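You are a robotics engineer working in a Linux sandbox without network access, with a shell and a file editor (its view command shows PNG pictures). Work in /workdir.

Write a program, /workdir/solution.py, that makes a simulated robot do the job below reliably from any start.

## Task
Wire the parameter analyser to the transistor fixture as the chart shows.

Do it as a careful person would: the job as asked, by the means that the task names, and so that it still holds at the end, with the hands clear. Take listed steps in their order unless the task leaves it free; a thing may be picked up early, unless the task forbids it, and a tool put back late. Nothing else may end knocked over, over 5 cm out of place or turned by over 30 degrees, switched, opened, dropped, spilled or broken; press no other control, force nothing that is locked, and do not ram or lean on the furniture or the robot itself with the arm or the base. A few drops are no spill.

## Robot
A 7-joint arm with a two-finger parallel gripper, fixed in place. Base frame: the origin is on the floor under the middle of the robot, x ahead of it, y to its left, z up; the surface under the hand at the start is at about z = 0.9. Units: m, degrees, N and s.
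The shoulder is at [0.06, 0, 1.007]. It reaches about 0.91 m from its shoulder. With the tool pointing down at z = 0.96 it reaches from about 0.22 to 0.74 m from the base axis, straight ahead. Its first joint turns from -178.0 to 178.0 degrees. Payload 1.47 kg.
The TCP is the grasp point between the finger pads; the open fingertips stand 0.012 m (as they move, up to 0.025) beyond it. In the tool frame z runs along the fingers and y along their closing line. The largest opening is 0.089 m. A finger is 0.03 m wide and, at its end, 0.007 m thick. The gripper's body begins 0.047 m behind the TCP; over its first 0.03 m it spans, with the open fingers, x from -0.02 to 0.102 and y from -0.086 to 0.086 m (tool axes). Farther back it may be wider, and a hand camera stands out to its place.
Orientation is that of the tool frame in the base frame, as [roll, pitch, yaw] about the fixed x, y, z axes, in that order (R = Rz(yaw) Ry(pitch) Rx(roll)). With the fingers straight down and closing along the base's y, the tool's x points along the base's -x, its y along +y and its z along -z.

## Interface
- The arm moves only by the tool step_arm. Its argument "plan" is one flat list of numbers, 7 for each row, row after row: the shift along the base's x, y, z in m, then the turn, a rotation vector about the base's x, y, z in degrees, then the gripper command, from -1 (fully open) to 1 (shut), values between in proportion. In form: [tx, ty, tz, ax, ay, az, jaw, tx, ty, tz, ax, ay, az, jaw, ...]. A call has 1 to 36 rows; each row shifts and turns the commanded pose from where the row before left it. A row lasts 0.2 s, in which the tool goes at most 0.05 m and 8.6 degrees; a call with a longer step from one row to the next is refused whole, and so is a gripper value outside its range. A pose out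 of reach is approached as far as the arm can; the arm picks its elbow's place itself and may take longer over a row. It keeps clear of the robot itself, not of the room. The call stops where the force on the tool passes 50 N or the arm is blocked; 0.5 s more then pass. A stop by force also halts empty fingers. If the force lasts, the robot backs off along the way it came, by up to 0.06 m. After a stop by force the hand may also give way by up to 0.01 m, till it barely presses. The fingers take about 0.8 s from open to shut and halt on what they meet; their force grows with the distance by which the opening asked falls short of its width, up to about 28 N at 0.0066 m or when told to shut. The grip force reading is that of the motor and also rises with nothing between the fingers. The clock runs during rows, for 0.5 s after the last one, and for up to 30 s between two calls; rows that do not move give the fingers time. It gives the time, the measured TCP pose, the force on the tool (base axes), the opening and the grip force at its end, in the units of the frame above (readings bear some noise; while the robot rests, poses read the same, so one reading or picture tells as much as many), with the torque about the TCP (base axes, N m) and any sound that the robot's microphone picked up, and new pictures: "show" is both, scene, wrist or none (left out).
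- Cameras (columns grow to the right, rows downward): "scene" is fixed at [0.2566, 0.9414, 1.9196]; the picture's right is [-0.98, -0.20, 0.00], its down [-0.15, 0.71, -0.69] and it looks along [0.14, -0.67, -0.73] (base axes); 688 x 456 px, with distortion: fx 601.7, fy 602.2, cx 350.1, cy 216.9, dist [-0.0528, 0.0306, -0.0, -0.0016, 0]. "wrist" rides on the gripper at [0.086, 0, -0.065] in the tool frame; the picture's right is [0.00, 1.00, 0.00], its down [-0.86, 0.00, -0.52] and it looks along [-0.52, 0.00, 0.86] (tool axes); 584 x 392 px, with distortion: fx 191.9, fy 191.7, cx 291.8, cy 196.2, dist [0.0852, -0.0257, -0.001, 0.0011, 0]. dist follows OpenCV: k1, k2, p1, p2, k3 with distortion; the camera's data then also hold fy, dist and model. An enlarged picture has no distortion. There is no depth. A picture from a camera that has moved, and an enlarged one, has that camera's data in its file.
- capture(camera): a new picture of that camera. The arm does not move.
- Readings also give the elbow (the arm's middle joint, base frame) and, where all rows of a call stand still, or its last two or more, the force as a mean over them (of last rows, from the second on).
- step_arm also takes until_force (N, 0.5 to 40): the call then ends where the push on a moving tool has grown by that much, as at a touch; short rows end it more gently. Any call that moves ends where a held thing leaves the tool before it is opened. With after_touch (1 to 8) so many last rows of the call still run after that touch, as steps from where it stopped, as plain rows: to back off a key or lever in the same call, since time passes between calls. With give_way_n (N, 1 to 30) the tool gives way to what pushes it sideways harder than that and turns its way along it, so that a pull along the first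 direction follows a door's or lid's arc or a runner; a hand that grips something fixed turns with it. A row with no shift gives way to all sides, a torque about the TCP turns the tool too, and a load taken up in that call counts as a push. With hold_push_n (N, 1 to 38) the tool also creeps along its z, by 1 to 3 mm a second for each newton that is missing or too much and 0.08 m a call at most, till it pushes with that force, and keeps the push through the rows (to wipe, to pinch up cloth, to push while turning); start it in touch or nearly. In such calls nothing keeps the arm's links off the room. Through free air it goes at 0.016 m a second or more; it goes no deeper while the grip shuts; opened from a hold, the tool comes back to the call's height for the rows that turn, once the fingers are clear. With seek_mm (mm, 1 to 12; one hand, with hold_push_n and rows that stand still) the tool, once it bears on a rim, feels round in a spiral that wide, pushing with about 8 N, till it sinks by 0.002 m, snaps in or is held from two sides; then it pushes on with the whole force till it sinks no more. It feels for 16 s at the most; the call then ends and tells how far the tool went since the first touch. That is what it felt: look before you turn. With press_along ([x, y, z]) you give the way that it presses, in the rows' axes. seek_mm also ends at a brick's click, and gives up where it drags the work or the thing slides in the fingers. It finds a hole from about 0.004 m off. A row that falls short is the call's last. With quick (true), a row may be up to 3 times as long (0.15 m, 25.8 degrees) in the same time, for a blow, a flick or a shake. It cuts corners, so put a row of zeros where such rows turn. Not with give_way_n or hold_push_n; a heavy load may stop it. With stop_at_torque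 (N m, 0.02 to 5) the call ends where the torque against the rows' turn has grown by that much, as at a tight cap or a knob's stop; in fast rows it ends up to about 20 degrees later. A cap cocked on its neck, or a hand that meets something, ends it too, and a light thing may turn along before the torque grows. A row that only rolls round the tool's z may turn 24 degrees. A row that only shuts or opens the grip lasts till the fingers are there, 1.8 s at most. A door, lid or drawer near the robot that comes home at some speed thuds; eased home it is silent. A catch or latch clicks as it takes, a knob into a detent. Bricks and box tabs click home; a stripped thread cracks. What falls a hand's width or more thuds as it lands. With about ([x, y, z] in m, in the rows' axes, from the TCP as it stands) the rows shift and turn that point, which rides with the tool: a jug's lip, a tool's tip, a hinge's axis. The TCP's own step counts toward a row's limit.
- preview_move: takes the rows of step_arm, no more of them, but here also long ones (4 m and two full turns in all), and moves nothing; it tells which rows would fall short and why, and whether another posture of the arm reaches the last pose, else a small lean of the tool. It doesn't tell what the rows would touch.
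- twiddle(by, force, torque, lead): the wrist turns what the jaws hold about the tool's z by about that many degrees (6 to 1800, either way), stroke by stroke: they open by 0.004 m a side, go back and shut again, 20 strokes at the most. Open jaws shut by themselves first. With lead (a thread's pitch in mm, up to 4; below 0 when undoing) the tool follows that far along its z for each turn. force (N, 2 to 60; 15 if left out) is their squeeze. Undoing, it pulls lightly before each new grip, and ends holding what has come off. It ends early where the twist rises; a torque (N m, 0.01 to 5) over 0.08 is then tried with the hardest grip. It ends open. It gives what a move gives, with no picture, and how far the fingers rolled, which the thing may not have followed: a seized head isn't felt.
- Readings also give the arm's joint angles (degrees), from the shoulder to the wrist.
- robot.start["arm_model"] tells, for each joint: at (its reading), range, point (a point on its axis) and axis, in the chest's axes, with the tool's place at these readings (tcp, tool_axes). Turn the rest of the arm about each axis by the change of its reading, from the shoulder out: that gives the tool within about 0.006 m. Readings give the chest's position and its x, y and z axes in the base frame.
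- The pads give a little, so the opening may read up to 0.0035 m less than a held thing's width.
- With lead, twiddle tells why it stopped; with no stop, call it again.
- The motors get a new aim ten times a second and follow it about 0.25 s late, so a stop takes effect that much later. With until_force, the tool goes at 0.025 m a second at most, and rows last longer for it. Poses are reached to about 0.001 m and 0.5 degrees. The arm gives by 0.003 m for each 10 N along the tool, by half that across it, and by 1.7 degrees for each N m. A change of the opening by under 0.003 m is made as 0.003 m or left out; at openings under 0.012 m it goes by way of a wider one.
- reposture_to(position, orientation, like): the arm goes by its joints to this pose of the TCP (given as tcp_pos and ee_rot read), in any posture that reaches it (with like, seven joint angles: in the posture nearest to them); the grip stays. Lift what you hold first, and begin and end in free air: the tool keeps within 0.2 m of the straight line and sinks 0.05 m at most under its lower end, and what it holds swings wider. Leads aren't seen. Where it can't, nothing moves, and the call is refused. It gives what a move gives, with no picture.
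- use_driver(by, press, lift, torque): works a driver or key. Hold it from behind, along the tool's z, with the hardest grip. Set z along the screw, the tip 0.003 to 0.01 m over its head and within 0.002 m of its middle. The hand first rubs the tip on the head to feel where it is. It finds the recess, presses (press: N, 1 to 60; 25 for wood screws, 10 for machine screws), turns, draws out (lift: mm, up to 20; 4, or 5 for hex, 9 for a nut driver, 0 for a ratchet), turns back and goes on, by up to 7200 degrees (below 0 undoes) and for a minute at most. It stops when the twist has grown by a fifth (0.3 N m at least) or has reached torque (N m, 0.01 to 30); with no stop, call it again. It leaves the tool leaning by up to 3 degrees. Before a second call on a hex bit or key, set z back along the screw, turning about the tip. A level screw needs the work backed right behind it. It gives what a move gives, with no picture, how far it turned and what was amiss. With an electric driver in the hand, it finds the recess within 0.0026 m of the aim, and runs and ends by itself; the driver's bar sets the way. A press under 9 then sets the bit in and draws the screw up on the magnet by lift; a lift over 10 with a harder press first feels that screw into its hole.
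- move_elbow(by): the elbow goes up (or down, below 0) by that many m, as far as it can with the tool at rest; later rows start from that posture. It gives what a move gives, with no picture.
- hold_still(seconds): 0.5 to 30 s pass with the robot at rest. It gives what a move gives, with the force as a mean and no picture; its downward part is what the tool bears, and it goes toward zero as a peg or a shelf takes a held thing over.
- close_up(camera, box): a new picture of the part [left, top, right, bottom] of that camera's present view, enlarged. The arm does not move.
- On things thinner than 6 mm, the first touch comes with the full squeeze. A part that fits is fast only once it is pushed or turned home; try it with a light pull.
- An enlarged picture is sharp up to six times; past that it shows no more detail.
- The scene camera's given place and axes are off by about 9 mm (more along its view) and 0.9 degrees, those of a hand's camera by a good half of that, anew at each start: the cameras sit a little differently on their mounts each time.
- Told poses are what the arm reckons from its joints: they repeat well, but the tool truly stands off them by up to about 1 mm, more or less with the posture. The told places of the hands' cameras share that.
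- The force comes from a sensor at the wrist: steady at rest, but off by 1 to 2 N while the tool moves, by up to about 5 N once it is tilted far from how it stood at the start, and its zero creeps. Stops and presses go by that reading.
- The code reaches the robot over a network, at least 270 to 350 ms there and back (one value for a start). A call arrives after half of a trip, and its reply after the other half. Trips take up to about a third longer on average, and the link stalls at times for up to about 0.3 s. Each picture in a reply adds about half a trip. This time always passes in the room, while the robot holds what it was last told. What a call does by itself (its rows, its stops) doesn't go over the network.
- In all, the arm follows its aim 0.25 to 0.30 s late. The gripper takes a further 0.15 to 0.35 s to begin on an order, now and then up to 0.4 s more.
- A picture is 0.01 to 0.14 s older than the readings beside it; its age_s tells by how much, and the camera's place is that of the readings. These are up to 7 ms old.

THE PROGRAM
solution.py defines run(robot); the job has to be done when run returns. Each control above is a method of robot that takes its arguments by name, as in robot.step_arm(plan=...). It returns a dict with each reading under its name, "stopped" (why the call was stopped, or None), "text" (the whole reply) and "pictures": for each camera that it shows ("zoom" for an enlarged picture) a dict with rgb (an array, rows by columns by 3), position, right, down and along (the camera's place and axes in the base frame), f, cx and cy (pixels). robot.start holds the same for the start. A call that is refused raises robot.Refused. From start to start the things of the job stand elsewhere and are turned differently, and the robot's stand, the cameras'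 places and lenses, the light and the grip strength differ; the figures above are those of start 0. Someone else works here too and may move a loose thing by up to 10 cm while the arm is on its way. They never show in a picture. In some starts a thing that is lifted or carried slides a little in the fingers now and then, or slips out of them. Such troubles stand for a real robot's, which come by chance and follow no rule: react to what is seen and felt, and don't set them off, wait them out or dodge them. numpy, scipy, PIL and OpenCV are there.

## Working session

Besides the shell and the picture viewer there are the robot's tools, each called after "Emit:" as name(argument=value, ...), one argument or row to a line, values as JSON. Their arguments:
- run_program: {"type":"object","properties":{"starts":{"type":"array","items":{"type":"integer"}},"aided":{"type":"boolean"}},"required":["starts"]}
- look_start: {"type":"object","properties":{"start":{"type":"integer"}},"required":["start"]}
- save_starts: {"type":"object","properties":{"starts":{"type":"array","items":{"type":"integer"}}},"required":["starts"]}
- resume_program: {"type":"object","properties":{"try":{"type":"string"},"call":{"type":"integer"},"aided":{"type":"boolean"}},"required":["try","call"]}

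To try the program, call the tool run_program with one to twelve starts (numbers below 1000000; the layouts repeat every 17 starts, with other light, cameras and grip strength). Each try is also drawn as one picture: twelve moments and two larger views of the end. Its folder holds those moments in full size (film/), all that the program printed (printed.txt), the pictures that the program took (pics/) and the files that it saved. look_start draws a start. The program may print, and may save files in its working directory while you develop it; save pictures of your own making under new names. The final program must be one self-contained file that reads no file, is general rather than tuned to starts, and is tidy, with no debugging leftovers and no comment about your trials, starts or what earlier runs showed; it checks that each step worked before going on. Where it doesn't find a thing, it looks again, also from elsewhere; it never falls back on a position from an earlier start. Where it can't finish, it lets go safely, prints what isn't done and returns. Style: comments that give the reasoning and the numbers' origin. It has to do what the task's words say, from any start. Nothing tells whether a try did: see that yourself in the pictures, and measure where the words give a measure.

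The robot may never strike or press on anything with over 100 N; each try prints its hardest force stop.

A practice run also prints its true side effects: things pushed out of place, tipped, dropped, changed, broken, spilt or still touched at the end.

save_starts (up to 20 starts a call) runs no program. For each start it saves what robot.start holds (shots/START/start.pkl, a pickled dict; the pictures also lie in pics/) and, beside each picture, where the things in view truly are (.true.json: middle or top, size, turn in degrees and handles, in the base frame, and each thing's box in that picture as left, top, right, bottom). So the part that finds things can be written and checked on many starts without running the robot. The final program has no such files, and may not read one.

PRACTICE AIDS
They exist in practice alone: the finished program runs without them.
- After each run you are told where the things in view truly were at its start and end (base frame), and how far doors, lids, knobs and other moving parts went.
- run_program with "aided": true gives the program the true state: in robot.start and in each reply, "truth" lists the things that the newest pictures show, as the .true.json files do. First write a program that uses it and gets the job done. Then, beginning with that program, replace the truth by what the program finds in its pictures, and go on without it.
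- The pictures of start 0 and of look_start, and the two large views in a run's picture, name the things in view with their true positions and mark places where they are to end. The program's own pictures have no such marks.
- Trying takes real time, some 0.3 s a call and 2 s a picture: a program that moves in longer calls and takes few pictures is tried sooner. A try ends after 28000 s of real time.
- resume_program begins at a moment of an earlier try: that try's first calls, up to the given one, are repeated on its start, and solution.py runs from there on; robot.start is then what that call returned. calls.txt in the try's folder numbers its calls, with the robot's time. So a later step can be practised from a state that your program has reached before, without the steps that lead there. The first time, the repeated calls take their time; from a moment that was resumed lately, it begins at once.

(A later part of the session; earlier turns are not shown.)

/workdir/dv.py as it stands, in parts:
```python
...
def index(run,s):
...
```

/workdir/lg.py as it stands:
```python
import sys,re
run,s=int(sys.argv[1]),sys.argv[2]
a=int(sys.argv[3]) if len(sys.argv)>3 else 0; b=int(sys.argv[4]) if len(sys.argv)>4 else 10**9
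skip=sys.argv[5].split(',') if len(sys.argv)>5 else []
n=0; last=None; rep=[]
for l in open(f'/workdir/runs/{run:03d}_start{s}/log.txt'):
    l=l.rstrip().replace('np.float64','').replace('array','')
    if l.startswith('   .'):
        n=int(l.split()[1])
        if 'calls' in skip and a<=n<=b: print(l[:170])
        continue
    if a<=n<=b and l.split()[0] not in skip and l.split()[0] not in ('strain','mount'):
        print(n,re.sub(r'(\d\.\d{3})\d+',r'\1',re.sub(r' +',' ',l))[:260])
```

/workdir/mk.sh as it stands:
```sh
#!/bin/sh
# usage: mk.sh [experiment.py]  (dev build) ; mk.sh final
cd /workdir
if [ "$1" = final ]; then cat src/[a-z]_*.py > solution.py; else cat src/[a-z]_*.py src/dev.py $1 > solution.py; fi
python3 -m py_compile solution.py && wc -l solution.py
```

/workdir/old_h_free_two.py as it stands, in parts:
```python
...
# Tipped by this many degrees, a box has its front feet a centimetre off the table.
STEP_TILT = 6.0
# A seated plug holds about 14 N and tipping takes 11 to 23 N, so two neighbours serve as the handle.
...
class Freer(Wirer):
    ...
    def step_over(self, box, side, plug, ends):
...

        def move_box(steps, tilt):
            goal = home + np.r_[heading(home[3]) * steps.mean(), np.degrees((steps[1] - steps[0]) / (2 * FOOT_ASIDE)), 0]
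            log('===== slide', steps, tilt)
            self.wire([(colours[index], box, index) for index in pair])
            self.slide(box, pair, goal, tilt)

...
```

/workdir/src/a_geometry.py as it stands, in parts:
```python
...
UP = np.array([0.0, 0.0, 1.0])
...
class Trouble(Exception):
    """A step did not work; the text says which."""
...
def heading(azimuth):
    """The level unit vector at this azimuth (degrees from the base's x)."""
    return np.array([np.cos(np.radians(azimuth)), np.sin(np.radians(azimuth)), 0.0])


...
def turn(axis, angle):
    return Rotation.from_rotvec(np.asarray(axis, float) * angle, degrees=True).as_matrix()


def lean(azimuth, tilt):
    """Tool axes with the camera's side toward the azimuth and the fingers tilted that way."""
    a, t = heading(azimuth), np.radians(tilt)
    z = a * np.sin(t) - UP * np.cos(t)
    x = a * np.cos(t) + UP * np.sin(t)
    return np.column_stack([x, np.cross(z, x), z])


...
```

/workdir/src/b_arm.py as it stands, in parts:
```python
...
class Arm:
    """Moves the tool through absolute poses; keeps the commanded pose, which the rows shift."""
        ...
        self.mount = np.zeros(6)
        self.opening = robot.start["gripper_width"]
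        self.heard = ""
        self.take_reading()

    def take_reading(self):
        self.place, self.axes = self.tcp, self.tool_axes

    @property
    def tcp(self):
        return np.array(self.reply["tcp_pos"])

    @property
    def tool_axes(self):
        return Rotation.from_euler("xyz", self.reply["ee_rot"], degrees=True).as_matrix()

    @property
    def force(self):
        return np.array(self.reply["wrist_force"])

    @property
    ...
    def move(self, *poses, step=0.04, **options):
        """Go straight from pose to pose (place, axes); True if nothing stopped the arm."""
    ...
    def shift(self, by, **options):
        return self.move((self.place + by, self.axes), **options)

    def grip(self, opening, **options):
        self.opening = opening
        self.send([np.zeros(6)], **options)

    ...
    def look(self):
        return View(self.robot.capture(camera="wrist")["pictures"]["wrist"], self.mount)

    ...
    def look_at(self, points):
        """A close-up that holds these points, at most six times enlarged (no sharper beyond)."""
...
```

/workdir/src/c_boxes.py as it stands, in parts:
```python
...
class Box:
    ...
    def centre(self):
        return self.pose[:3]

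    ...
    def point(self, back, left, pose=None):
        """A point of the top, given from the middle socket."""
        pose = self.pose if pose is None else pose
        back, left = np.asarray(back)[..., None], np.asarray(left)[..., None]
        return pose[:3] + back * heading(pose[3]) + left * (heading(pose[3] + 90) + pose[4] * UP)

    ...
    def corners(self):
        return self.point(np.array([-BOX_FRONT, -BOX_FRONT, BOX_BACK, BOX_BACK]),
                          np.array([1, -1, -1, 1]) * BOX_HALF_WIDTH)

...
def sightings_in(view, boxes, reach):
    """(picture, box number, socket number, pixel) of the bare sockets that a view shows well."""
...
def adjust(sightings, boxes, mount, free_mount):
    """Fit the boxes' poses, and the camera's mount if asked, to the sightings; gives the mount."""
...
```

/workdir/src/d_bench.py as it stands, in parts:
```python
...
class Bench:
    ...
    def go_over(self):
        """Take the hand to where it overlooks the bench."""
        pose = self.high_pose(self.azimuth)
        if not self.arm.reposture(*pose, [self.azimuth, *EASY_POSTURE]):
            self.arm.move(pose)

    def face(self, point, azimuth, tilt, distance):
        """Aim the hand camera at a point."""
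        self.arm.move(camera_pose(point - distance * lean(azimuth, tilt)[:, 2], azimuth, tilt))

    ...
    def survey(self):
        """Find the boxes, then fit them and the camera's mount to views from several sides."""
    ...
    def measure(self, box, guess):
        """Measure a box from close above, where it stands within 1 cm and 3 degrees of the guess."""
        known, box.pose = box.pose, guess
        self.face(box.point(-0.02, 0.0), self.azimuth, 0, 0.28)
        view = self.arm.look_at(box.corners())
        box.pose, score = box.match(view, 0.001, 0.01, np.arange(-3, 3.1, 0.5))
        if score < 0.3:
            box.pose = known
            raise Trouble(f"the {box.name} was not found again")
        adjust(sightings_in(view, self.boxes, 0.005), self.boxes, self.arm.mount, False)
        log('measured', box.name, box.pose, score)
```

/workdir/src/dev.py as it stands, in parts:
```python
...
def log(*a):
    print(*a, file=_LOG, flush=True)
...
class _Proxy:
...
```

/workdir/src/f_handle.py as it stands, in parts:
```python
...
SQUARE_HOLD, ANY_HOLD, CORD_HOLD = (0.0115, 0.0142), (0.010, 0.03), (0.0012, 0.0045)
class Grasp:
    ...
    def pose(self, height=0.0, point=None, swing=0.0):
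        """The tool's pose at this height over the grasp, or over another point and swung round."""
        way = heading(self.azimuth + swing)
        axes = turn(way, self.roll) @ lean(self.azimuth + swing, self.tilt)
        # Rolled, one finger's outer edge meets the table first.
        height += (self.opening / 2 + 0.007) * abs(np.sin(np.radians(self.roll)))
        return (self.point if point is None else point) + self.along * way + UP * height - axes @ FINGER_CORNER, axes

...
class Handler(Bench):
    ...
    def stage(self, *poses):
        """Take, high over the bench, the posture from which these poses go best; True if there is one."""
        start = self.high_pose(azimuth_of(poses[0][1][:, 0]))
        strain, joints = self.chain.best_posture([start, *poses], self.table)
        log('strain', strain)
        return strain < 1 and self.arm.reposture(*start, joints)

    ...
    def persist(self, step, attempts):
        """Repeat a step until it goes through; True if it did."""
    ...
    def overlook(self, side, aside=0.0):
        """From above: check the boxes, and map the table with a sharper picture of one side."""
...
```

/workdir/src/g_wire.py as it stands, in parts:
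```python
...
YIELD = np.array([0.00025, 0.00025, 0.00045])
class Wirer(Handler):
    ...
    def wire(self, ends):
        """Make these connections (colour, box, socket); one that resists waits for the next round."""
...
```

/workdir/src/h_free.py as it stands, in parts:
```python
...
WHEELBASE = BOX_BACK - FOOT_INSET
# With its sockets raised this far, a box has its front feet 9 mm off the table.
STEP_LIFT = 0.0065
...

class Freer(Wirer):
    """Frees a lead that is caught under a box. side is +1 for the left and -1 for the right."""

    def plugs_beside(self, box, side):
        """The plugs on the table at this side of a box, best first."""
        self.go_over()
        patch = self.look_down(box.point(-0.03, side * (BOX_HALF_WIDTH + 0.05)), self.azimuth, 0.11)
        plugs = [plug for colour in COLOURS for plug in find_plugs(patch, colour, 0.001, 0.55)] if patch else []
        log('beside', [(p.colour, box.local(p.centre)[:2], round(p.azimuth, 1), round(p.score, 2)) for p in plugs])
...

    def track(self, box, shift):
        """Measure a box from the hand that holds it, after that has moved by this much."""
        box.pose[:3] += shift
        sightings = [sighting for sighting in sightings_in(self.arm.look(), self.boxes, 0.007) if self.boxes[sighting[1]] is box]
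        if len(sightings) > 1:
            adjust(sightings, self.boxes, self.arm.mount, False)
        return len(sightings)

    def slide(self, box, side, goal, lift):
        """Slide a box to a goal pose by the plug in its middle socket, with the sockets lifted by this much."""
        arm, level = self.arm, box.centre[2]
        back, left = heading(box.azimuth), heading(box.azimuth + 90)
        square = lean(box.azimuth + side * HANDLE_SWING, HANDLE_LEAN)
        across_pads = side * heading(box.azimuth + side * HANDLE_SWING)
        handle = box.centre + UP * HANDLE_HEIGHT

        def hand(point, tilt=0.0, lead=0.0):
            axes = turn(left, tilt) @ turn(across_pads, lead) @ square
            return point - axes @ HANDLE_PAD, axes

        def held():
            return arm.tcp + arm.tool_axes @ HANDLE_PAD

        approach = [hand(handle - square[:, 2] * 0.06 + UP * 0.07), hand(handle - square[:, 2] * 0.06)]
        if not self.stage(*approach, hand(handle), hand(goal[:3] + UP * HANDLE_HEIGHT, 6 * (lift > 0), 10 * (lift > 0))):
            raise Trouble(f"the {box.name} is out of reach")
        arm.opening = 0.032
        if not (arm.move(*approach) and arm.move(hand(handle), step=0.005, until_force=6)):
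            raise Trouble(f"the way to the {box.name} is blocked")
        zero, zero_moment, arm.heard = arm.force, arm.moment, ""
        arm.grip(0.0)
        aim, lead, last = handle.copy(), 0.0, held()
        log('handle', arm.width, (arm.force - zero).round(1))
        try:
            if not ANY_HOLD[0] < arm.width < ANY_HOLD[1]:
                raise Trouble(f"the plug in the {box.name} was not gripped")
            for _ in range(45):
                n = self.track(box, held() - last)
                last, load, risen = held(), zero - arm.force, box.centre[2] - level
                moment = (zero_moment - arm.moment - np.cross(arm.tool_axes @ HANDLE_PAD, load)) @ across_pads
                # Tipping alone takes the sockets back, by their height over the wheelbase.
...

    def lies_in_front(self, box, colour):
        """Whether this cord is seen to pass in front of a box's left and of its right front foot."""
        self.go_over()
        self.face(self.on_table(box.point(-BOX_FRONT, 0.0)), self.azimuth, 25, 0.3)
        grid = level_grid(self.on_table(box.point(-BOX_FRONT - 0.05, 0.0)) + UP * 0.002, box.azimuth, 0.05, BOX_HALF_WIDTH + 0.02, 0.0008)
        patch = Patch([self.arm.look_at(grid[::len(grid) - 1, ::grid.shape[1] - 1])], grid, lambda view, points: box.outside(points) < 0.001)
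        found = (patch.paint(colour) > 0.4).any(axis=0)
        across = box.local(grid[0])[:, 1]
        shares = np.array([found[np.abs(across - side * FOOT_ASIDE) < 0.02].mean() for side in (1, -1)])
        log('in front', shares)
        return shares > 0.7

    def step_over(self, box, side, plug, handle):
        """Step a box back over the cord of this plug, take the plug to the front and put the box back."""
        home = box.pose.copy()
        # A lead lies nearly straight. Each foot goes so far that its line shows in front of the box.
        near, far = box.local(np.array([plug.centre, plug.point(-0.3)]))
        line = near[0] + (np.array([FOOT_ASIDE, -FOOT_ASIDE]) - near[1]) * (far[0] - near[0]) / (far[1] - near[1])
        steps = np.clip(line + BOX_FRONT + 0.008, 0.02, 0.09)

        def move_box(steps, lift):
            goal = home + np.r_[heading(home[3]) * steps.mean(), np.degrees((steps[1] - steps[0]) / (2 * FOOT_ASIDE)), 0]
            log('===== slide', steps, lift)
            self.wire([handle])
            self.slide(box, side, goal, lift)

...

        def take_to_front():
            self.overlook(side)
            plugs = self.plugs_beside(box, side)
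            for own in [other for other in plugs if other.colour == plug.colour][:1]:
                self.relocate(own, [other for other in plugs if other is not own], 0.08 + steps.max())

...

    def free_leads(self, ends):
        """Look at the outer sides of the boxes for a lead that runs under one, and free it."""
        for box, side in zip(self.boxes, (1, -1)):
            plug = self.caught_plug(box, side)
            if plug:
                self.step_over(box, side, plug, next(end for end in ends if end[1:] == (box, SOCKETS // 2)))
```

```bash
cd /workdir && python3 lg.py 29 11 55 125 rough,others,close,landed,tip,boxes,hover | cut -c1-120 | head -34;  python3 lg.py 29 14 85 117 rough,others,close,landed,tip,boxes,hover | cut -c1-120 | head -20; python3 lg.py 29 11 311 340 | cut -c1-120 | head -20
```

```text
56 handle 0.012 [-2. -1.8 0.3]
57 go 3 miss 32.2 risen -0.9 hand 1.0 yaw -5.3 sl -0.01 load [ 2. 1.8 -0.3] M -0.09 lead 0.0 w 0.012
59 go 2 miss 32.3 risen -1.3 hand 1.2 yaw -5.0 sl -0.009 load [5.2 0.3 1.5] M 0.2 lead 3.0 w 0.012
61 go 1 miss 31.7 risen -1.8 hand 0.7 yaw -5.0 sl -0.009 load [10.3 -0.7 3.7] M 0.54 lead 6.0 w 0.013
63 go 1 miss 31.7 risen -1.7 hand 0.8 yaw -5.0 sl -0.009 load [10.8 -0.1 5.8] M 0.5 lead 6.0 w 0.013
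65 go 1 miss 31.9 risen -0.8 hand 1.7 yaw -5.0 sl -0.009 load [11.6 -0.9 6.9] M 0.43 lead 6.0 w 0.013
67 go 1 miss 31.8 risen -0.3 hand 2.2 yaw -5.0 sl -0.009 load [11.1 -0.8 8.2] M 0.36 lead 6.0 w 0.013
69 go 2 miss 32.3 risen -0.1 hand 2.8 yaw -4.8 sl -0.009 load [11.6 -0.4 8.4] M 0.33 lead 6.0 w 0.013
71 go 2 miss 32.5 risen 2.5 hand 4.7 yaw -4.8 sl -0.01 load [7.7 0.3 9.2] M 0.67 lead 9.0 w 0.014
73 go 2 miss 32.7 risen 3.9 hand 6.0 yaw -4.9 sl -0.01 load [8.6 0.2 7.6] M 0.67 lead 9.0 w 0.014
75 go 3 miss 32.1 risen 5.0 hand 7.6 yaw -5.0 sl -0.017 load [8.6 0. 8.1] M 0.61 lead 9.0 w 0.014
77 go 3 miss 31.8 risen 9.9 hand 11.7 yaw -5.4 sl -0.01 load [15.3 -3. 3.2] M 0.34 lead 9.0 w 0.013
79 go 3 miss 31.3 risen 16.3 hand 17.1 yaw -5.5 sl -0.006 load [16.8 -6. -3.9] M 0.5 lead 12.0 w 0.014
81 go 3 miss 28.5 risen 20.5 hand 20.2 yaw -5.2 sl -0.005 load [17.6 -6.7 -7.8] M 0.47 lead 12.0 w 0.014
83 go 3 miss 23.1 risen 20.9 hand 19.8 yaw -4.4 sl -0.001 load [17.4 -4.7 -7.7] M 0.48 lead 12.0 w 0.016
85 go 3 miss 18.7 risen 21.4 hand 19.6 yaw -3.7 sl 0.001 load [18.2 -4.6 -9.5] M 0.46 lead 12.0 w 0.016
87 go 3 miss 12.9 risen 20.9 hand 19.3 yaw -2.9 sl -0.001 load [ 20. -4. -10.3] M 0.46 lead 12.0 w 0.016
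89 go 3 miss 7.3 risen 20.8 hand 18.9 yaw -2.3 sl -0.001 load [ 19.9 -3.2 -10.8] M 0.38 lead 12.0 w 0.016
91 go 3 miss 4.7 risen 20.6 hand 18.8 yaw -2.0 sl -0.003 load [ 19.6 -4.3 -10.5] M 0.42 lead 12.0 w 0.016
93 go 3 miss 4.8 risen 21.1 hand 18.8 yaw -2.0 sl -0.001 load [ 19.9 -4.4 -10.6] M 0.44 lead 12.0 w 0.016
95 go 3 miss 4.7 risen 20.4 hand 18.7 yaw -2.0 sl -0.003 load [ 22.1 -4.9 -14.4] M 0.4 lead 12.0 w 0.016
97 go 3 miss 4.5 risen 20.2 hand 18.7 yaw -1.9 sl -0.005 load [ 24.5 -3.9 -16.9] M 0.46 lead 12.0 w 0.016
98 ease [ 8.7 -9.1 10.4]
99 ease [ 5.7 -6.1 6.9]
100 ease [ 3.1 -4.1 4. ]
106 measured fixture [ 0.704 -0.157 0.955 9.268 -0.000] 0.392
106 TROUBLE the fixture is stuck
107 ===== slide [0.020 0.046] 0.006
111 handle 0.013 [-1.2 -2.1 -0.1]
112 go 3 miss -4.9 risen -0.4 hand 0.1 yaw 2.9 sl -0.004 load [1.2 2.1 0.1] M -0.08 lead 0.0 w 0.013
114 go 3 miss -4.8 risen -0.3 hand 0.2 yaw 3.0 sl -0.004 load [3.9 1.2 1.8] M 0.26 lead 3.0 w 0.012
116 go 3 miss -5.1 risen -0.5 hand 0.4 yaw 3.0 sl -0.005 load [8. 0.6 3.9] M 0.65 lead 6.0 w 0.014
118 go 3 miss -4.7 risen -0.1 hand 0.3 yaw 3.0 sl -0.006 load [10.8 0.1 5.2] M 0.62 lead 6.0 w 0.014
120 go 3 miss -5.0 risen -0.1 hand 0.5 yaw 3.0 sl -0.007 load [13.2 -0.8 6. ] M 0.52 lead 6.0 w 0.014
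86 go 3 miss 58.1 risen 13.7 hand 14.6 yaw -9.3 sl -0.006 load [14.5 -6.6 0.4] M 0.65 lead 9.0 w 0.013
88 go 3 miss 57.2 risen 18.6 hand 18.5 yaw -9.5 sl -0.002 load [ 19.3 -10.1 -6.3] M 0.54 lead 9.0 w 0.014
90 go 3 miss 52.7 risen 20.4 hand 20.3 yaw -8.5 sl -0.001 load [17.2 -8.2 -7.2] M 0.61 lead 9.0 w 0.014
92 go 3 miss 47.1 risen 20.5 hand 19.6 yaw -7.5 sl -0.003 load [17.6 -5.9 -7.5] M 0.63 lead 9.0 w 0.014
94 go 3 miss 40.0 risen 20.8 hand 19.3 yaw -6.4 sl -0.0 load [17.1 -3.3 -6.3] M 0.64 lead 9.0 w 0.014
96 go 3 miss 34.1 risen 20.9 hand 19.1 yaw -5.8 sl -0.001 load [17.3 -0.7 -5.6] M 0.76 lead 9.0 w 0.014
98 go 3 miss 29.0 risen 21.0 hand 19.0 yaw -5.3 sl -0.0 load [17.7 -1.2 -8.5] M 0.63 lead 9.0 w 0.014
100 go 3 miss 28.9 risen 20.9 hand 19.0 yaw -5.3 sl -0.001 load [18.3 -1.3 -8.5] M 0.63 lead 9.0 w 0.014
102 go 3 miss 28.4 risen 20.6 hand 19.0 yaw -5.3 sl -0.001 load [ 21.9 -1.5 -11.5] M 0.7 lead 9.0 w 0.014
104 go 3 miss 28.7 risen 20.9 hand 18.9 yaw -5.2 sl -0.001 load [ 23.5 -2.6 -14. ] M 0.6 lead 9.0 w 0.014
106 go 3 miss 28.7 risen 20.9 hand 18.9 yaw -5.3 sl -0.0 load [ 24. -1.1 -17.6] M 0.59 lead 9.0 w 0.014
108 go 3 miss 26.2 risen 20.4 hand 18.4 yaw -4.4 sl 0.001 load [ 25.1 -1.3 -17.6] M 0.57 lead 9.0 w 0.014
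109 ease [ 9.3 -8.7 16.3]
110 ease [ 3.5 -5.9 9.7]
111 ease [ 4.5 -4.2 4.5]
117 measured fixture [ 0.712 -0.164 0.958 9.888 -0.000] 0.559
117 TROUBLE the fixture is stuck
311 ===== slide [0. 0.] 0
315 handle 0.013 [-1. -2. -0.1]
316 go 3 miss -52.1 risen 0.0 hand 0.3 yaw 19.1 sl 0.002 load [1. 2. 0.1] M -0.11 lead 0.0 w 0.013
318 go 3 miss -51.7 risen 0.5 hand 0.6 yaw 19.2 sl 0.002 load [-14.1 3.9 0.1] M 0.16 lead 0.0 w 0.012
320 go 3 miss -46.9 risen 1.1 hand 0.5 yaw 18.9 sl 0.005 load [-17.6 1.6 -0.1] M 0.2 lead 0.0 w 0.012
322 go 3 miss -39.5 risen 0.8 hand 0.6 yaw 18.6 sl 0.004 load [-16.8 -0.6 0. ] M 0.27 lead 0.0 w 0.012
324 go 3 miss -32.8 risen 0.2 hand 0.5 yaw 18.4 sl 0.001 load [-15.4 -3. 0.3] M 0.29 lead 0.0 w 0.012
326 go 3 miss -26.0 risen 0.5 hand 0.4 yaw 18.4 sl 0.002 load [-15.2 -4.8 0.2] M 0.23 lead 0.0 w 0.013
328 go 3 miss -18.6 risen 0.2 hand 0.6 yaw 18.3 sl 0.0 load [-15.1 -4.8 0.1] M 0.29 lead 0.0 w 0.013
330 go 3 miss -11.1 risen 0.6 hand 0.6 yaw 18.3 sl 0.003 load [-15.9 -5.5 0.2] M 0.28 lead 0.0 w 0.013
332 go 3 miss -2.7 risen 0.5 hand 0.4 yaw 18.0 sl 0.003 load [-14.5 -5.7 0.2] M 0.3 lead 0.0 w 0.013
333 ease [ 0.1 0.1 -0.1]
333 ease [ 0.1 0.1 -0.1]
333 ease [ 0.1 0.1 -0.1]
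338 measured fixture [ 0.686 -0.196 0.955 18.737 0.000] 0.945
338 moved [ 0.022 -0.055 -0.000 18.068 0.000]
```

```bash
cd /workdir
python3 - <<'E'
p='/workdir/src/h_free.py'; t=open(p).read()
a=t.index('# With its sockets raised'); b=t.index('class Freer')
t=t[:a]+'''# With its sockets raised this far, a box has its front feet a centimetre off the table.
STEP_LIFT = 0.0075
# The handle is a plug in the middle socket, held high on its body at this place between the pads.
HANDLE_HEIGHT, HANDLE_PAD = 0.023, np.array([0.0, 0.0, 0.012])
# Lift alone would take about what a seated plug holds, 14 N. So the pads face nearly fore and aft,
# and add a tipping moment by turning ahead of the box by the plug's play in its socket (degrees).
HANDLE_SWING, HANDLE_LEAN, HANDLE_PLAY = 60, 30, 6
MOST_LIFT = 11.0
# A box of 34 N slides under 20 N; much more means that it has met something.
MOST_DRAG = 30


'''+t[b:]
a=t.index('    def track'); b=t.index('    def lies_in_front')
t=t[:a]+'''    def track(self, box, shift):
        """Measure a box from the hand that holds it, after that has moved by this much."""
        box.pose[:3] += shift
        sightings = [seen for seen in sightings_in(self.arm.look(), self.boxes, 0.007) if self.boxes[seen[1]] is box]
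        if len(sightings) > 1:
            adjust(sightings, self.boxes, self.arm.mount, False)

    def slide(self, box, side, goal, lift):
        """Slide a box to a goal pose by the plug in its middle socket, with the sockets lifted by this much."""
        arm, level = self.arm, box.centre[2]
        back, left = heading(box.azimuth), heading(box.azimuth + 90)
        square = lean(box.azimuth + side * HANDLE_SWING, HANDLE_LEAN)
        handle = box.centre + UP * HANDLE_HEIGHT
        # Tipping takes the sockets, and the handle more so, back by their height over the wheelbase.
        arc, handle_arc = (UP + back * height / WHEELBASE for height in (box.height, box.height + HANDLE_HEIGHT))

        def hand(point, play=0.0):
            axes = square
            if play:
                axes = turn(left, np.degrees(lift / WHEELBASE)) @ turn(heading(box.azimuth + side * HANDLE_SWING), side * play) @ square
            return point - axes @ HANDLE_PAD, axes

        def held():
            return arm.tcp + arm.tool_axes @ HANDLE_PAD

        play = HANDLE_PLAY if lift else 0
        approach = [hand(handle - square[:, 2] * 0.06 + UP * 0.07), hand(handle - square[:, 2] * 0.06)]
        if not self.stage(*approach, hand(handle), hand(goal[:3] + UP * HANDLE_HEIGHT, play)):
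            raise Trouble(f"the {box.name} is out of reach")
        arm.opening = 0.032
        if not (arm.move(*approach) and arm.move(hand(handle), step=0.005, until_force=6)):
            raise Trouble(f"the way to the {box.name} is blocked")
        zero, arm.heard = arm.force, ""
        arm.grip(0.0)
        last = held()
        log('handle', arm.width, (arm.force - zero).round(1))
        try:
            if not ANY_HOLD[0] < arm.width < ANY_HOLD[1]:
                raise Trouble(f"the plug in the {box.name} was not gripped")
            # The arm gives under the load, by about a third of the way.
            aim = handle + 1.3 * lift * handle_arc
            arm.move(hand(aim, play), step=0.002)
            for _ in range(30):
                self.track(box, held() - last)
                last, load, risen = held(), zero - arm.force, box.centre[2] - level
                missing = goal[:3] - box.centre + risen * arc
                log('go', 'miss', (missing[:2] * 1000).round(1), 'risen', round(risen * 1000, 1), 'hand', round((last - handle)[2] * 1000, 1), 'yaw', round(box.azimuth - goal[3], 1),
                    'load', load.round(1), 'play', play, 'w', arm.width, arm.heard)
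                if "pop" in arm.heard or np.linalg.norm(load) > MOST_DRAG:
                    raise Trouble("the plug came out" if "pop" in arm.heard else f"the {box.name} is stuck")
                if missing @ back * np.sign((goal[:3] - handle) @ back) < 0.003:
                    return
                if not lift:
                    aim += missing * min(0.01 / np.linalg.norm(missing), 1)
                elif risen < 0.7 * lift:
                    play = min(play + 1, 2 * HANDLE_PLAY)
                    aim += handle_arc * np.clip(YIELD[2] * (MOST_LIFT - load[2]), -0.001, 0.001)
                else:
                    # On its rear feet the box steers like a trailer that is pushed by its drawbar.
                    steer = -1.5 * WHEELBASE * np.radians(goal[3] - box.azimuth) / max(missing @ back, 0.015)
                    aim += min(missing @ back, 0.006) * (heading(box.azimuth) + heading(box.azimuth + 90) * np.clip(steer, -0.7, 0.7))
                arm.move(hand(aim, play), step=0.003)
            raise Trouble(f"the {box.name} did not get there")
        finally:
            # However far the box has come, set it down there and take the strain out of the arm.
            risen = box.centre[2] - level
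            box.pose[:3] -= risen * arc
            arm.move(hand(held() - handle_arc * risen * (lift > 0)), step=0.002)
            for _ in range(3):
                log('ease', (arm.force - zero).round(1), arm.heard)
                if np.linalg.norm(arm.force - zero) > 4:
                    arm.shift((arm.force - zero) * YIELD)
            arm.grip(0.032)
            arm.move((arm.place - square[:, 2] * 0.06, square), (arm.place - square[:, 2] * 0.06 + UP * 0.08, square))
            self.go_over()
            self.measure(box, box.pose)

'''+t[b:]
a=t.index('        def take_to_front'); b=t.index('    def free_leads')
t=t[:a]+'''        freed = self.persist(step, 4)
        # On the way home the feet push the cord ahead of them; going a little too far leaves it in the open.
        for back in (-0.015, 0.01):
            self.persist(lambda: move_box(np.full(2, back), 0), 3)
        return freed

'''+t[b:]
t=t.replace('"""Step a box back over the cord of this plug, take the plug to the front and put the box back."""','"""Step a box back over the cord of this plug and slide it home again; True if the cord is free."""')
open(p,'w').write(t)
p='/workdir/src/b_arm.py'; t=open(p).read()
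t=t.replace('''    @property
    def moment(self):
        return np.array(self.reply["moment"])

''','')
open(p,'w').write(t)
E
cat > e_main.py <<'E'
import traceback
CHART=list(zip(('red','orange','blue','green','yellow','black','white'),(3,1,4,2,6,7,5)))
def run(robot):
    try:
        w=Freer(Arm(_Proxy(robot))); w.survey()
        old=w.boxes[1].pose.copy()
        ends=sorted([(c,w.boxes[1],f-1) for c,f in CHART],key=lambda e:e[2])+[(c,w.boxes[0],k) for k,(c,f) in enumerate(CHART)][::-1]
        w.free_leads(ends)
        log('moved',w.boxes[1].pose-old)
        w.wire(ends)
        w.overlook(1)
        for b in w.boxes:
            w.go_over(); w.face(b.point(0,0),w.azimuth,35,0.33); w.arm.look_at(b.corners())
            w.face(b.point(0,0),w.azimuth,0,0.28); w.arm.look_at(b.corners())
        w.go_over()
        log('RESULT',[len(b.plugged) for b in w.boxes]); print('RESULT',[len(b.plugged) for b in w.boxes])
    except Exception: log(traceback.format_exc()); print('EXC')
E
./mk.sh e_free.py
```

```text
1392 solution.py
```

Emit:
run_program(
  starts=[0,10,11,14],
)

```text
start 0: the program ran to its end; ended at 312 s after 210 calls; force stops 0; side effects: none; picture: runs/030_start0/film.png
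truly, at the start (base frame, m): red lead middle [0.335, -0.083, 0.902]; red plug middle [0.328, 0.249, 0.906], turned 1.0 degrees; red plug middle [0.341, -0.415, 0.906], turned -179.0 degrees; orange lead middle [0.477, -0.117, 0.902]; orange plug middle [0.453, 0.214, 0.906], turned 4.0 degrees; orange plug middle [0.498, -0.448, 0.906], turned -176.0 degrees; blue lead middle [0.288, -0.068, 0.902]; blue plug middle [0.29, 0.265, 0.906], turned -1.0 degrees; blue plug middle [0.283, -0.399, 0.906], turned 179.0 degrees; green lead middle [0.396, 0.073, 0.903]; green plug middle [0.355, 0.392, 0.906], turned -11.0 degrees; green plug middle [0.422, -0.252, 0.906], turned -174.0 degrees; yellow lead middle [0.56, 0.053, 0.903]; yellow plug middle [0.582, 0.384, 0.906], turned -3.0 degrees; yellow plug middle [0.546, -0.276, 0.906], turned -178.0 degrees; black lead middle [0.384, -0.002, 0.902]
truly, at the end (base frame, m): red lead middle [0.335, -0.083, 0.902]; red plug middle [0.328, 0.249, 0.906], turned 1.0 degrees; red plug middle [0.341, -0.415, 0.906], turned -179.0 degrees; orange lead middle [0.477, -0.117, 0.902]; orange plug middle [0.453, 0.214, 0.906], turned 4.0 degrees; orange plug middle [0.498, -0.448, 0.906], turned -176.0 degrees; blue lead middle [0.486, -0.018, 0.927]; blue plug middle [0.304, 0.245, 0.907], turned 27.0 degrees; blue plug middle [0.636, -0.212, 0.969], turned 129.0 degrees; green lead middle [0.396, 0.072, 0.903]; green plug middle [0.355, 0.392, 0.906], turned -11.0 degrees; green plug middle [0.422, -0.252, 0.906], turned -174.0 degrees; yellow lead middle [0.555, 0.054, 0.903]; yellow plug middle [0.582, 0.384, 0.906], turned -3.0 degrees; yellow plug middle [0.546, -0.276, 0.906], turned -177.0 degrees; black lead middle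 [0.384, -0.002, 0.902]

start 10: the program ran to its end; ended at 541 s after 368 calls; force stops 0; side effects: none; picture: runs/030_start10/film.png
truly, at the start (base frame, m): red lead middle [0.317, 0.044, 0.903]; red plug middle [0.28, 0.374, 0.906], turned 6.0 degrees; red plug middle [0.351, -0.286, 0.906], turned -176.0 degrees; orange lead middle [0.435, -0.097, 0.902]; orange plug middle [0.441, 0.234, 0.906], turned -1.0 degrees; orange plug middle [0.425, -0.429, 0.906], turned 179.0 degrees; blue lead middle [0.331, -0.005, 0.902]; blue plug middle [0.342, 0.315, 0.906], turned 4.0 degrees; blue plug middle [0.307, -0.322, 0.906], turned -172.0 degrees; green lead middle [0.408, 0.008, 0.903]; green plug middle [0.406, 0.339, 0.906], turned 2.0 degrees; green plug middle [0.373, -0.322, 0.907], turned 168.0 degrees; yellow lead middle [0.597, -0.082, 0.902]; yellow plug middle [0.541, 0.245, 0.906], turned 10.0 degrees; yellow plug middle [0.656, -0.409, 0.907], turned -170.0 degrees; black lead middle [0.384, -0.097, 0.902]
truly, at the end (base frame, m): red lead middle [0.365, 0.053, 0.904]; red plug middle [0.286, 0.361, 0.906], turned 33.0 degrees; red plug middle [0.351, -0.274, 0.906], turned 178.0 degrees; orange lead middle [0.435, -0.097, 0.902]; orange plug middle [0.441, 0.234, 0.906], turned -1.0 degrees; orange plug middle [0.425, -0.429, 0.906], turned 179.0 degrees; blue lead middle [0.483, -0.02, 0.928]; blue plug middle [0.356, 0.268, 0.906], turned 13.0 degrees; blue plug middle [0.623, -0.203, 0.971], turned 121.0 degrees; green lead middle [0.408, 0.008, 0.903]; green plug middle [0.406, 0.339, 0.906], turned 2.0 degrees; green plug middle [0.373, -0.322, 0.907], turned 168.0 degrees; yellow lead middle [0.565,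 -0.069, 0.903]; yellow plug middle [0.541, 0.245, 0.906], turned 10.0 degrees; yellow plug middle [0.606, -0.382, 0.906], turned -162.0 degrees; black lead middle [0.384, -0.097, 0.902]

start 11: the program ran to its end; ended at 506 s after 296 calls; force stops 0; side effects: none; picture: runs/030_start11/film.png
truly, at the start (base frame, m): red lead middle [0.374, 0.103, 0.902]; red plug middle [0.386, 0.435, 0.906], turned -2.0 degrees; red plug middle [0.362, -0.229, 0.906], turned 178.0 degrees; orange lead middle [0.499, -0.032, 0.902]; orange plug middle [0.494, 0.298, 0.906], turned -7.0 degrees; orange plug middle [0.503, -0.363, 0.906], turned -179.0 degrees; blue lead middle [0.332, 0.026, 0.902]; blue plug middle [0.329, 0.358, 0.906], turned 0.0 degrees; blue plug middle [0.332, -0.306, 0.906], turned -180.0 degrees; green lead middle [0.489, 0.058, 0.904]; green plug middle [0.477, 0.387, 0.906], turned -1.0 degrees; green plug middle [0.477, -0.269, 0.906], turned 180.0 degrees; yellow lead middle [0.631, -0.056, 0.902]; yellow plug middle [0.597, 0.274, 0.906], turned 6.0 degrees; yellow plug middle [0.668, -0.386, 0.906], turned -174.0 degrees; black lead middle [0.481, 0.111, 0.904]
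truly, at the end (base frame, m): red lead middle [0.374, 0.103, 0.902]; red plug middle [0.386, 0.435, 0.906], turned -2.0 degrees; red plug middle [0.362, -0.229, 0.906], turned 178.0 degrees; orange lead middle [0.499, -0.032, 0.902]; orange plug middle [0.494, 0.298, 0.906], turned -7.0 degrees; orange plug middle [0.503, -0.363, 0.906], turned -179.0 degrees; blue lead middle [0.549, 0.061, 0.936]; blue plug middle [0.361, 0.316, 0.907], turned 40.0 degrees; blue plug middle [0.679, -0.157, 0.971], turned 121.0 degrees; green lead middle [0.489, 0.059, 0.904]; green plug middle [0.477, 0.387, 0.906], turned -1.0 degrees; green plug middle [0.477, -0.269, 0.906], turned 180.0 degrees; yellow lead middle [0.611, -0.047, 0.902]; yellow plug middle [0.597, 0.274, 0.906], turned 6.0 degrees; yellow plug middle [0.665, -0.362, 0.906], turned -165.0 degrees; black lead middle [0.481, 0.111, 0.904]

start 14: the program ran to its end; ended at 503 s after 315 calls; force stops 0; side effects: none; picture: runs/030_start14/film.png
truly, at the start (base frame, m): red lead middle [0.38, 0.038, 0.902]; red plug middle [0.385, 0.371, 0.906], turned -1.0 degrees; red plug middle [0.376, -0.293, 0.906], turned 179.0 degrees; orange lead middle [0.501, -0.05, 0.902]; orange plug middle [0.517, 0.281, 0.906], turned -4.0 degrees; orange plug middle [0.483, -0.382, 0.906], turned 177.0 degrees; blue lead middle [0.347, -0.003, 0.902]; blue plug middle [0.346, 0.329, 0.906], turned 0.0 degrees; blue plug middle [0.344, -0.335, 0.906], turned 180.0 degrees; green lead middle [0.487, 0.116, 0.902]; green plug middle [0.521, 0.446, 0.906], turned -4.0 degrees; green plug middle [0.453, -0.214, 0.906], turned 174.0 degrees; yellow lead middle [0.65, -0.013, 0.902]; yellow plug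 middle [0.596, 0.314, 0.906], turned 10.0 degrees; yellow plug middle [0.706, -0.341, 0.908], turned -171.0 degrees; black lead middle [0.464, 0.043, 0.902]
truly, at the end (base frame, m): red lead middle [0.382, 0.038, 0.902]; red plug middle [0.385, 0.37, 0.906], turned 5.0 degrees; red plug middle [0.376, -0.293, 0.906], turned 179.0 degrees; orange lead middle [0.501, -0.05, 0.902]; orange plug middle [0.517, 0.281, 0.906], turned -4.0 degrees; orange plug middle [0.483, -0.382, 0.906], turned 177.0 degrees; blue lead middle [0.555, 0.063, 0.937]; blue plug middle [0.371, 0.301, 0.907], turned 41.0 degrees; blue plug middle [0.672, -0.151, 0.97], turned 120.0 degrees; green lead middle [0.487, 0.116, 0.902]; green plug middle [0.521, 0.446, 0.906], turned -4.0 degrees; green plug middle [0.453, -0.214, 0.906], turned 174.0 degrees; yellow lead middle [0.619, 0.002, 0.903]; yellow plug middle [0.596, 0.314, 0.906], turned 10.0 degrees; yellow plug middle [0.632, -0.313, 0.906], turned -171.0 degrees; black lead middle [0.464, 0.043, 0.902]
```

```bash
cd /workdir && for s in 0 10 11 14; do echo "### $s"; python3 lg.py 30 $s 45 999 rough,others,close,landed,tip,boxes,hover,go,ease,push,take,width,handle,beside | cut -c1-110; done; python3 lg.py 30 10 50 125 ease| cut -c1-120
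```

```text
### 0
123 measured fixture [ 0.641 -0.219 0.956 6.736 0.000] 0.331
123 TROUBLE the fixture did not get there
124 ===== slide [0.02 0.044] 0.007
156 measured fixture [ 0.668 -0.221 0.955 13.492 0.001] 0.331
159 in front [1. 1.]
159 ===== slide [-0.015 -0.015] 0
186 measured fixture [ 0.607 -0.209 0.955 9.203 -0.001] 0.937
186 ===== slide [0.01 0.01] 0
206 measured fixture [ 0.634 -0.212 0.955 11.471 -0.001] 0.941
206 moved [ 0.009 -0.002 -0.000 11.516 -0.002]
### 10
97 TROUBLE the fixture was not found again
98 ===== slide [0.038 0.080] 0.007
111 TROUBLE the fixture was not found again
112 ===== slide [0.038 0.080] 0.007
184 TROUBLE the fixture was not found again
185 ===== slide [0.038 0.080] 0.007
257 TROUBLE the fixture was not found again
258 ===== slide [-0.015 -0.015] 0
288 TROUBLE the fixture was not found again
289 ===== slide [-0.015 -0.015] 0
301 TROUBLE the fixture was not found again
302 ===== slide [-0.015 -0.015] 0
314 TROUBLE the fixture was not found again
315 ===== slide [0.01 0.01] 0
333 TROUBLE the fixture was not found again
334 ===== slide [0.01 0.01] 0
346 TROUBLE the fixture was not found again
347 ===== slide [0.01 0.01] 0
359 TROUBLE the fixture was not found again
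360 moved [ 0.009 -0.002 0. 0.297 -0.002]
365 measured fixture [ 0.623 -0.203 0.957 20.846 -0.001] 0.946
### 11
107 TROUBLE the fixture was not found again
108 ===== slide [0.03 0.049] 0.007
136 TROUBLE the fixture was not found again
137 ===== slide [0.03 0.049] 0.007
171 TROUBLE the fixture was not found again
172 ===== slide [0.03 0.049] 0.007
184 TROUBLE the fixture was not found again
185 ===== slide [-0.015 -0.015] 0
209 TROUBLE the fixture was not found again
210 ===== slide [-0.015 -0.015] 0
222 TROUBLE the fixture was not found again
223 ===== slide [-0.015 -0.015] 0
235 TROUBLE the fixture was not found again
236 ===== slide [0.01 0.01] 0
256 TROUBLE the fixture was not found again
257 ===== slide [0.01 0.01] 0
274 TROUBLE the fixture was not found again
275 ===== slide [0.01 0.01] 0
287 TROUBLE the fixture was not found again
288 moved [ 0.007 -0.003 0. 0.210 -0.005]
293 measured fixture [ 0.678 -0.155 0.955 21.391 0.000] 0.897
### 14
125 TROUBLE the fixture was not found again
126 ===== slide [0.038 0.087] 0.007
159 TROUBLE the fixture was not found again
160 ===== slide [0.038 0.087] 0.007
172 TROUBLE the fixture was not found again
173 ===== slide [0.038 0.087] 0.007
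202 TROUBLE the fixture was not found again
203 ===== slide [-0.015 -0.015] 0
235 TROUBLE the fixture was not found again
236 ===== slide [-0.015 -0.015] 0
248 TROUBLE the fixture was not found again
249 ===== slide [-0.015 -0.015] 0
261 TROUBLE the fixture was not found again
262 ===== slide [0.01 0.01] 0
280 TROUBLE the fixture was not found again
281 ===== slide [0.01 0.01] 0
293 TROUBLE the fixture was not found again
294 ===== slide [0.01 0.01] 0
306 TROUBLE the fixture was not found again
307 moved [ 0.009 -0.001 0. 0.582 -0.009]
312 measured fixture [ 0.671 -0.150 0.957 17.247 0.007] 0.924
50 push seated touch 0.998 -0.3:3.0(4,0.3) 0.7:5.3(3,0.5) 1.6:6.6(2,0.5) 4.4:6.5(1,0.5) 4.9:8.7(2,0.4) 5.8:11.4(1,0.4) 6
58 handle 0.013 [-0.5 0. 0.3]
60 go miss [58.7 1.4] risen 2.9 hand 4.6 yaw -8.8 load [11.2 -3.1 5. ] play 6 w 0.014
62 go miss [58.9 1.5] risen 3.9 hand 5.2 yaw -8.8 load [10.6 -2.7 5.4] play 7 w 0.014
64 go miss [58.9 1.2] risen 4.7 hand 6.2 yaw -8.7 load [10.4 -3.1 5.3] play 8 w 0.014
66 go miss [58.7 1.3] risen 5.4 hand 6.9 yaw -8.8 load [10.6 -2.9 6.2] play 9 w 0.015
68 go miss [58.2 1.6] risen 10.0 hand 11.1 yaw -8.9 load [18.9 -6.3 -1.1] play 9 w 0.014
70 go miss [57.8 1.2] risen 14.6 hand 15.1 yaw -9.2 load [24.2 -9.2 -7.4] play 9 w 0.013
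72 go miss [42.2 11.3] risen 4.1 hand 4.7 yaw -9.2 load [6.7 4. 9.7] play 9 w 0.015
74 go miss [41.9 11.3] risen 5.0 hand 5.6 yaw -9.2 load [5.8 4.5 9.9] play 10 w 0.015
76 go miss [41.5 11.1] risen 5.7 hand 6.2 yaw -9.2 load [6.5 3.7 9.3] play 11 w 0.016
78 go miss [40.4 10.7] risen 9.8 hand 10.3 yaw -9.2 load [16.8 -2.8 1.6] play 11 w 0.015
80 go miss [38.9 10.3] risen 14.1 hand 14.6 yaw -9.2 load [21.7 -7.1 -4.7] play 11 w 0.014
82 go miss [21.9 19.2] risen 5.3 hand 5.9 yaw -9.2 load [ 4.6 5.8 10.2] play 11 w 0.016
84 go miss [20.1 19.7] risen 7.0 hand 7.5 yaw -9.2 load [13. -1.7 6. ] play 11 w 0.016
86 go miss [13.7 22.3] risen 7.0 hand 7.5 yaw -9.2 load [12.9 -2.1 6.3] play 11 w 0.015
88 go miss [ 6.8 25.9] risen 6.7 hand 7.3 yaw -9.2 load [12.3 -3.1 6.4] play 11 w 0.016
90 go miss [-0.1 29.2] risen 5.7 hand 6.2 yaw -9.2 load [13.7 -4. 7.1] play 11 w 0.016
97 TROUBLE the fixture was not found again
98 ===== slide [0.038 0.080] 0.007
102 handle 0.013 [1.6 0.9 0.3]
104 go miss [-3.1 27.9] risen 1.7 hand 2.7 yaw -9.2 load [12.6 -6.2 7.8] play 6 w 0.015
111 TROUBLE the fixture was not found again
112 ===== slide [0.038 0.080] 0.007
116 handle 0.013 [-0.7 -0.4 0.1]
118 go miss [-6.1 26.4] risen 4.2 hand 4.2 yaw -9.2 load [14. -3.9 4. ] play 6 w 0.013
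120 go miss [-6.5 25.9] risen 5.9 hand 5.9 yaw -9.2 load [15.1 -5. 3.3] play 7 w 0.013
122 go miss [-5.8 27.5] risen 1.0 hand 1.0 yaw -9.2 load [ 3.7 3.3 11.3] play 7 w 0.015
124 go miss [-5.6 27.3] risen 1.0 hand 1.0 yaw -9.2 load [ 1.1 4.3 11.1] play 8 w 0.015
```

```bash
cd /workdir
python3 - <<'E'
p='/workdir/src/h_free.py'; t=open(p).read()
t=t.replace('''# With its sockets raised this far, a box has its front feet a centimetre off the table.
STEP_LIFT = 0.0075
''','''# Tipped by this many degrees, a box rests on its rear edge too. Then it slides without jerks.
STEP_TILT = 15
''').replace("MOST_LIFT = 11.0\n","")
a=t.index('    def track'); b=t.index('    def lies_in_front')
t=t[:a]+'''    def track(self, box, shift):
        """Measure a box from the hand that holds it, after that has moved by this much."""
        view = self.arm.look()
        box.pose[:3] += shift
        guess = box.pose.copy()
        # The plug swivels in its socket, so the hand doesn't know how the box has turned.
        for swing in (0, 6, -6, 12, -12):
            box.pose = guess + [0, 0, 0, swing, 0]
            sightings = [seen for seen in sightings_in(view, self.boxes, 0.008) if self.boxes[seen[1]] is box]
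            if len(sightings) > 1:
                adjust(sightings, self.boxes, self.arm.mount, False)
                return
        box.pose = guess
        log('unseen')

    def slide(self, box, side, goal, tilt):
        """Slide a box to a goal pose by the plug in its middle socket, tipped by this much."""
        arm, level = self.arm, box.centre[2]
        back, left = heading(box.azimuth), heading(box.azimuth + 90)
        square = lean(box.azimuth + side * HANDLE_SWING, HANDLE_LEAN)
        across_pads = side * heading(box.azimuth + side * HANDLE_SWING)
        handle = box.centre + UP * HANDLE_HEIGHT

        def arc(angle, height):
            """How tipping moves a point at this height over the sockets."""
            lever = UP * (box.height + height) - back * WHEELBASE
            return turn(left, angle) @ lever - lever

        def hand(point, angle=0.0, lead=0.0):
            """The tool's pose on a handle that would be at this point if the box stood flat."""
            axes = turn(left, angle) @ turn(across_pads, lead) @ square
            return point + arc(angle, HANDLE_HEIGHT) - axes @ HANDLE_PAD, axes

        def held():
            return arm.tcp + arm.tool_axes @ HANDLE_PAD

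        def tipped():
            return np.degrees(max(box.centre[2] - level, 0.0) / WHEELBASE) * (tilt > 0)

        approach = [hand(handle - square[:, 2] * 0.06 + UP * 0.07), hand(handle - square[:, 2] * 0.06)]
        if not self.stage(*approach, hand(handle), hand(goal[:3] + UP * HANDLE_HEIGHT, tilt)):
            raise Trouble(f"the {box.name} is out of reach")
        arm.opening = 0.032
        if not (arm.move(*approach) and arm.move(hand(handle), step=0.005, until_force=6)):
            raise Trouble(f"the way to the {box.name} is blocked")
        zero, arm.heard = arm.force, ""
        arm.grip(0.0)
        last, aim = held(), handle.copy()
        log('handle', arm.width, (arm.force - zero).round(1))
        try:
            if not ANY_HOLD[0] < arm.width < ANY_HOLD[1]:
                raise Trouble(f"the plug in the {box.name} was not gripped")
            if tilt:
                # The arm gives a few millimetres under the load.
                aim += back * 0.003 + UP * 0.002
                arm.move(hand(aim, 0, HANDLE_PLAY), hand(aim, tilt / 2, HANDLE_PLAY), hand(aim, tilt, HANDLE_PLAY / 2), step=0.0015)
            for _ in range(30):
                self.track(box, held() - last)
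                last, load = held(), zero - arm.force
                missing = (goal[:3] - box.centre + arc(tipped(), 0.0)) * [1, 1, 0]
                log('go', 'miss', (missing[:2] * 1000).round(1), 'tipped', round(tipped(), 1), 'hand', round((last - handle)[2] * 1000, 1), 'yaw', round(box.azimuth - goal[3], 1),
                    'load', load.round(1), 'w', arm.width, arm.heard)
                if "pop" in arm.heard or np.linalg.norm(load) > MOST_DRAG:
                    raise Trouble("the plug came out" if "pop" in arm.heard else f"the {box.name} is stuck")
                if tipped() < 0.35 * tilt:
                    raise Trouble(f"the {box.name} did not tip")
                if missing @ back * np.sign((goal[:3] - handle) @ back) < 0.003:
                    return
                if tilt:
                    # On its rear feet the box steers like a trailer that is pushed by its drawbar.
                    steer = -1.5 * WHEELBASE * np.radians(goal[3] - box.azimuth) / max(missing @ back, 0.015)
                    aim += min(missing @ back, 0.006) * (heading(box.azimuth) + heading(box.azimuth + 90) * np.clip(steer, -0.6, 0.6))
                else:
                    aim += missing * min(0.012 / np.linalg.norm(missing), 1)
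                arm.move(hand(aim, tilt, HANDLE_PLAY / 2 * (tilt > 0)), step=0.003)
            raise Trouble(f"the {box.name} did not get there")
        finally:
            # However far the box has come, set it down there and take the strain out of the arm.
            angle = tipped()
            box.pose[:3] -= arc(angle, 0.0)
            aim = held() - arc(angle, HANDLE_HEIGHT)
            arm.move(hand(aim, angle / 2), hand(aim), step=0.002)
            for _ in range(3):
                log('ease', (arm.force - zero).round(1), arm.heard)
                if np.linalg.norm(arm.force - zero) > 4:
                    arm.shift((arm.force - zero) * YIELD)
            arm.grip(0.032)
            arm.move((arm.place - square[:, 2] * 0.06, square), (arm.place - square[:, 2] * 0.06 + UP * 0.08, square))
            self.overlook(side)

'''+t[b:]
t=t.replace("def move_box(steps, lift)","def move_box(steps, tilt)").replace("log('===== slide', steps, lift)","log('===== slide', steps, tilt)").replace("self.slide(box, side, goal, lift)","self.slide(box, side, goal, tilt)").replace("STEP_LIFT","STEP_TILT")
open(p,'w').write(t)
p='/workdir/src/d_bench.py'; t=open(p).read()
t=t.replace("if score < 0.3:","if score < 0.45:")
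open(p,'w').write(t)
E
./mk.sh e_free.py; grep -h "^measured" runs/021_*/log.txt | awk '{print $NF}' | sort | head
```

```text
1404 solution.py
0.30286210775375366
0.3371061086654663
0.35731232166290283
0.3587764501571655
0.36922523379325867
0.37553900480270386
0.3808121383190155
0.3837970793247223
0.39801493287086487
0.403462290763855
```

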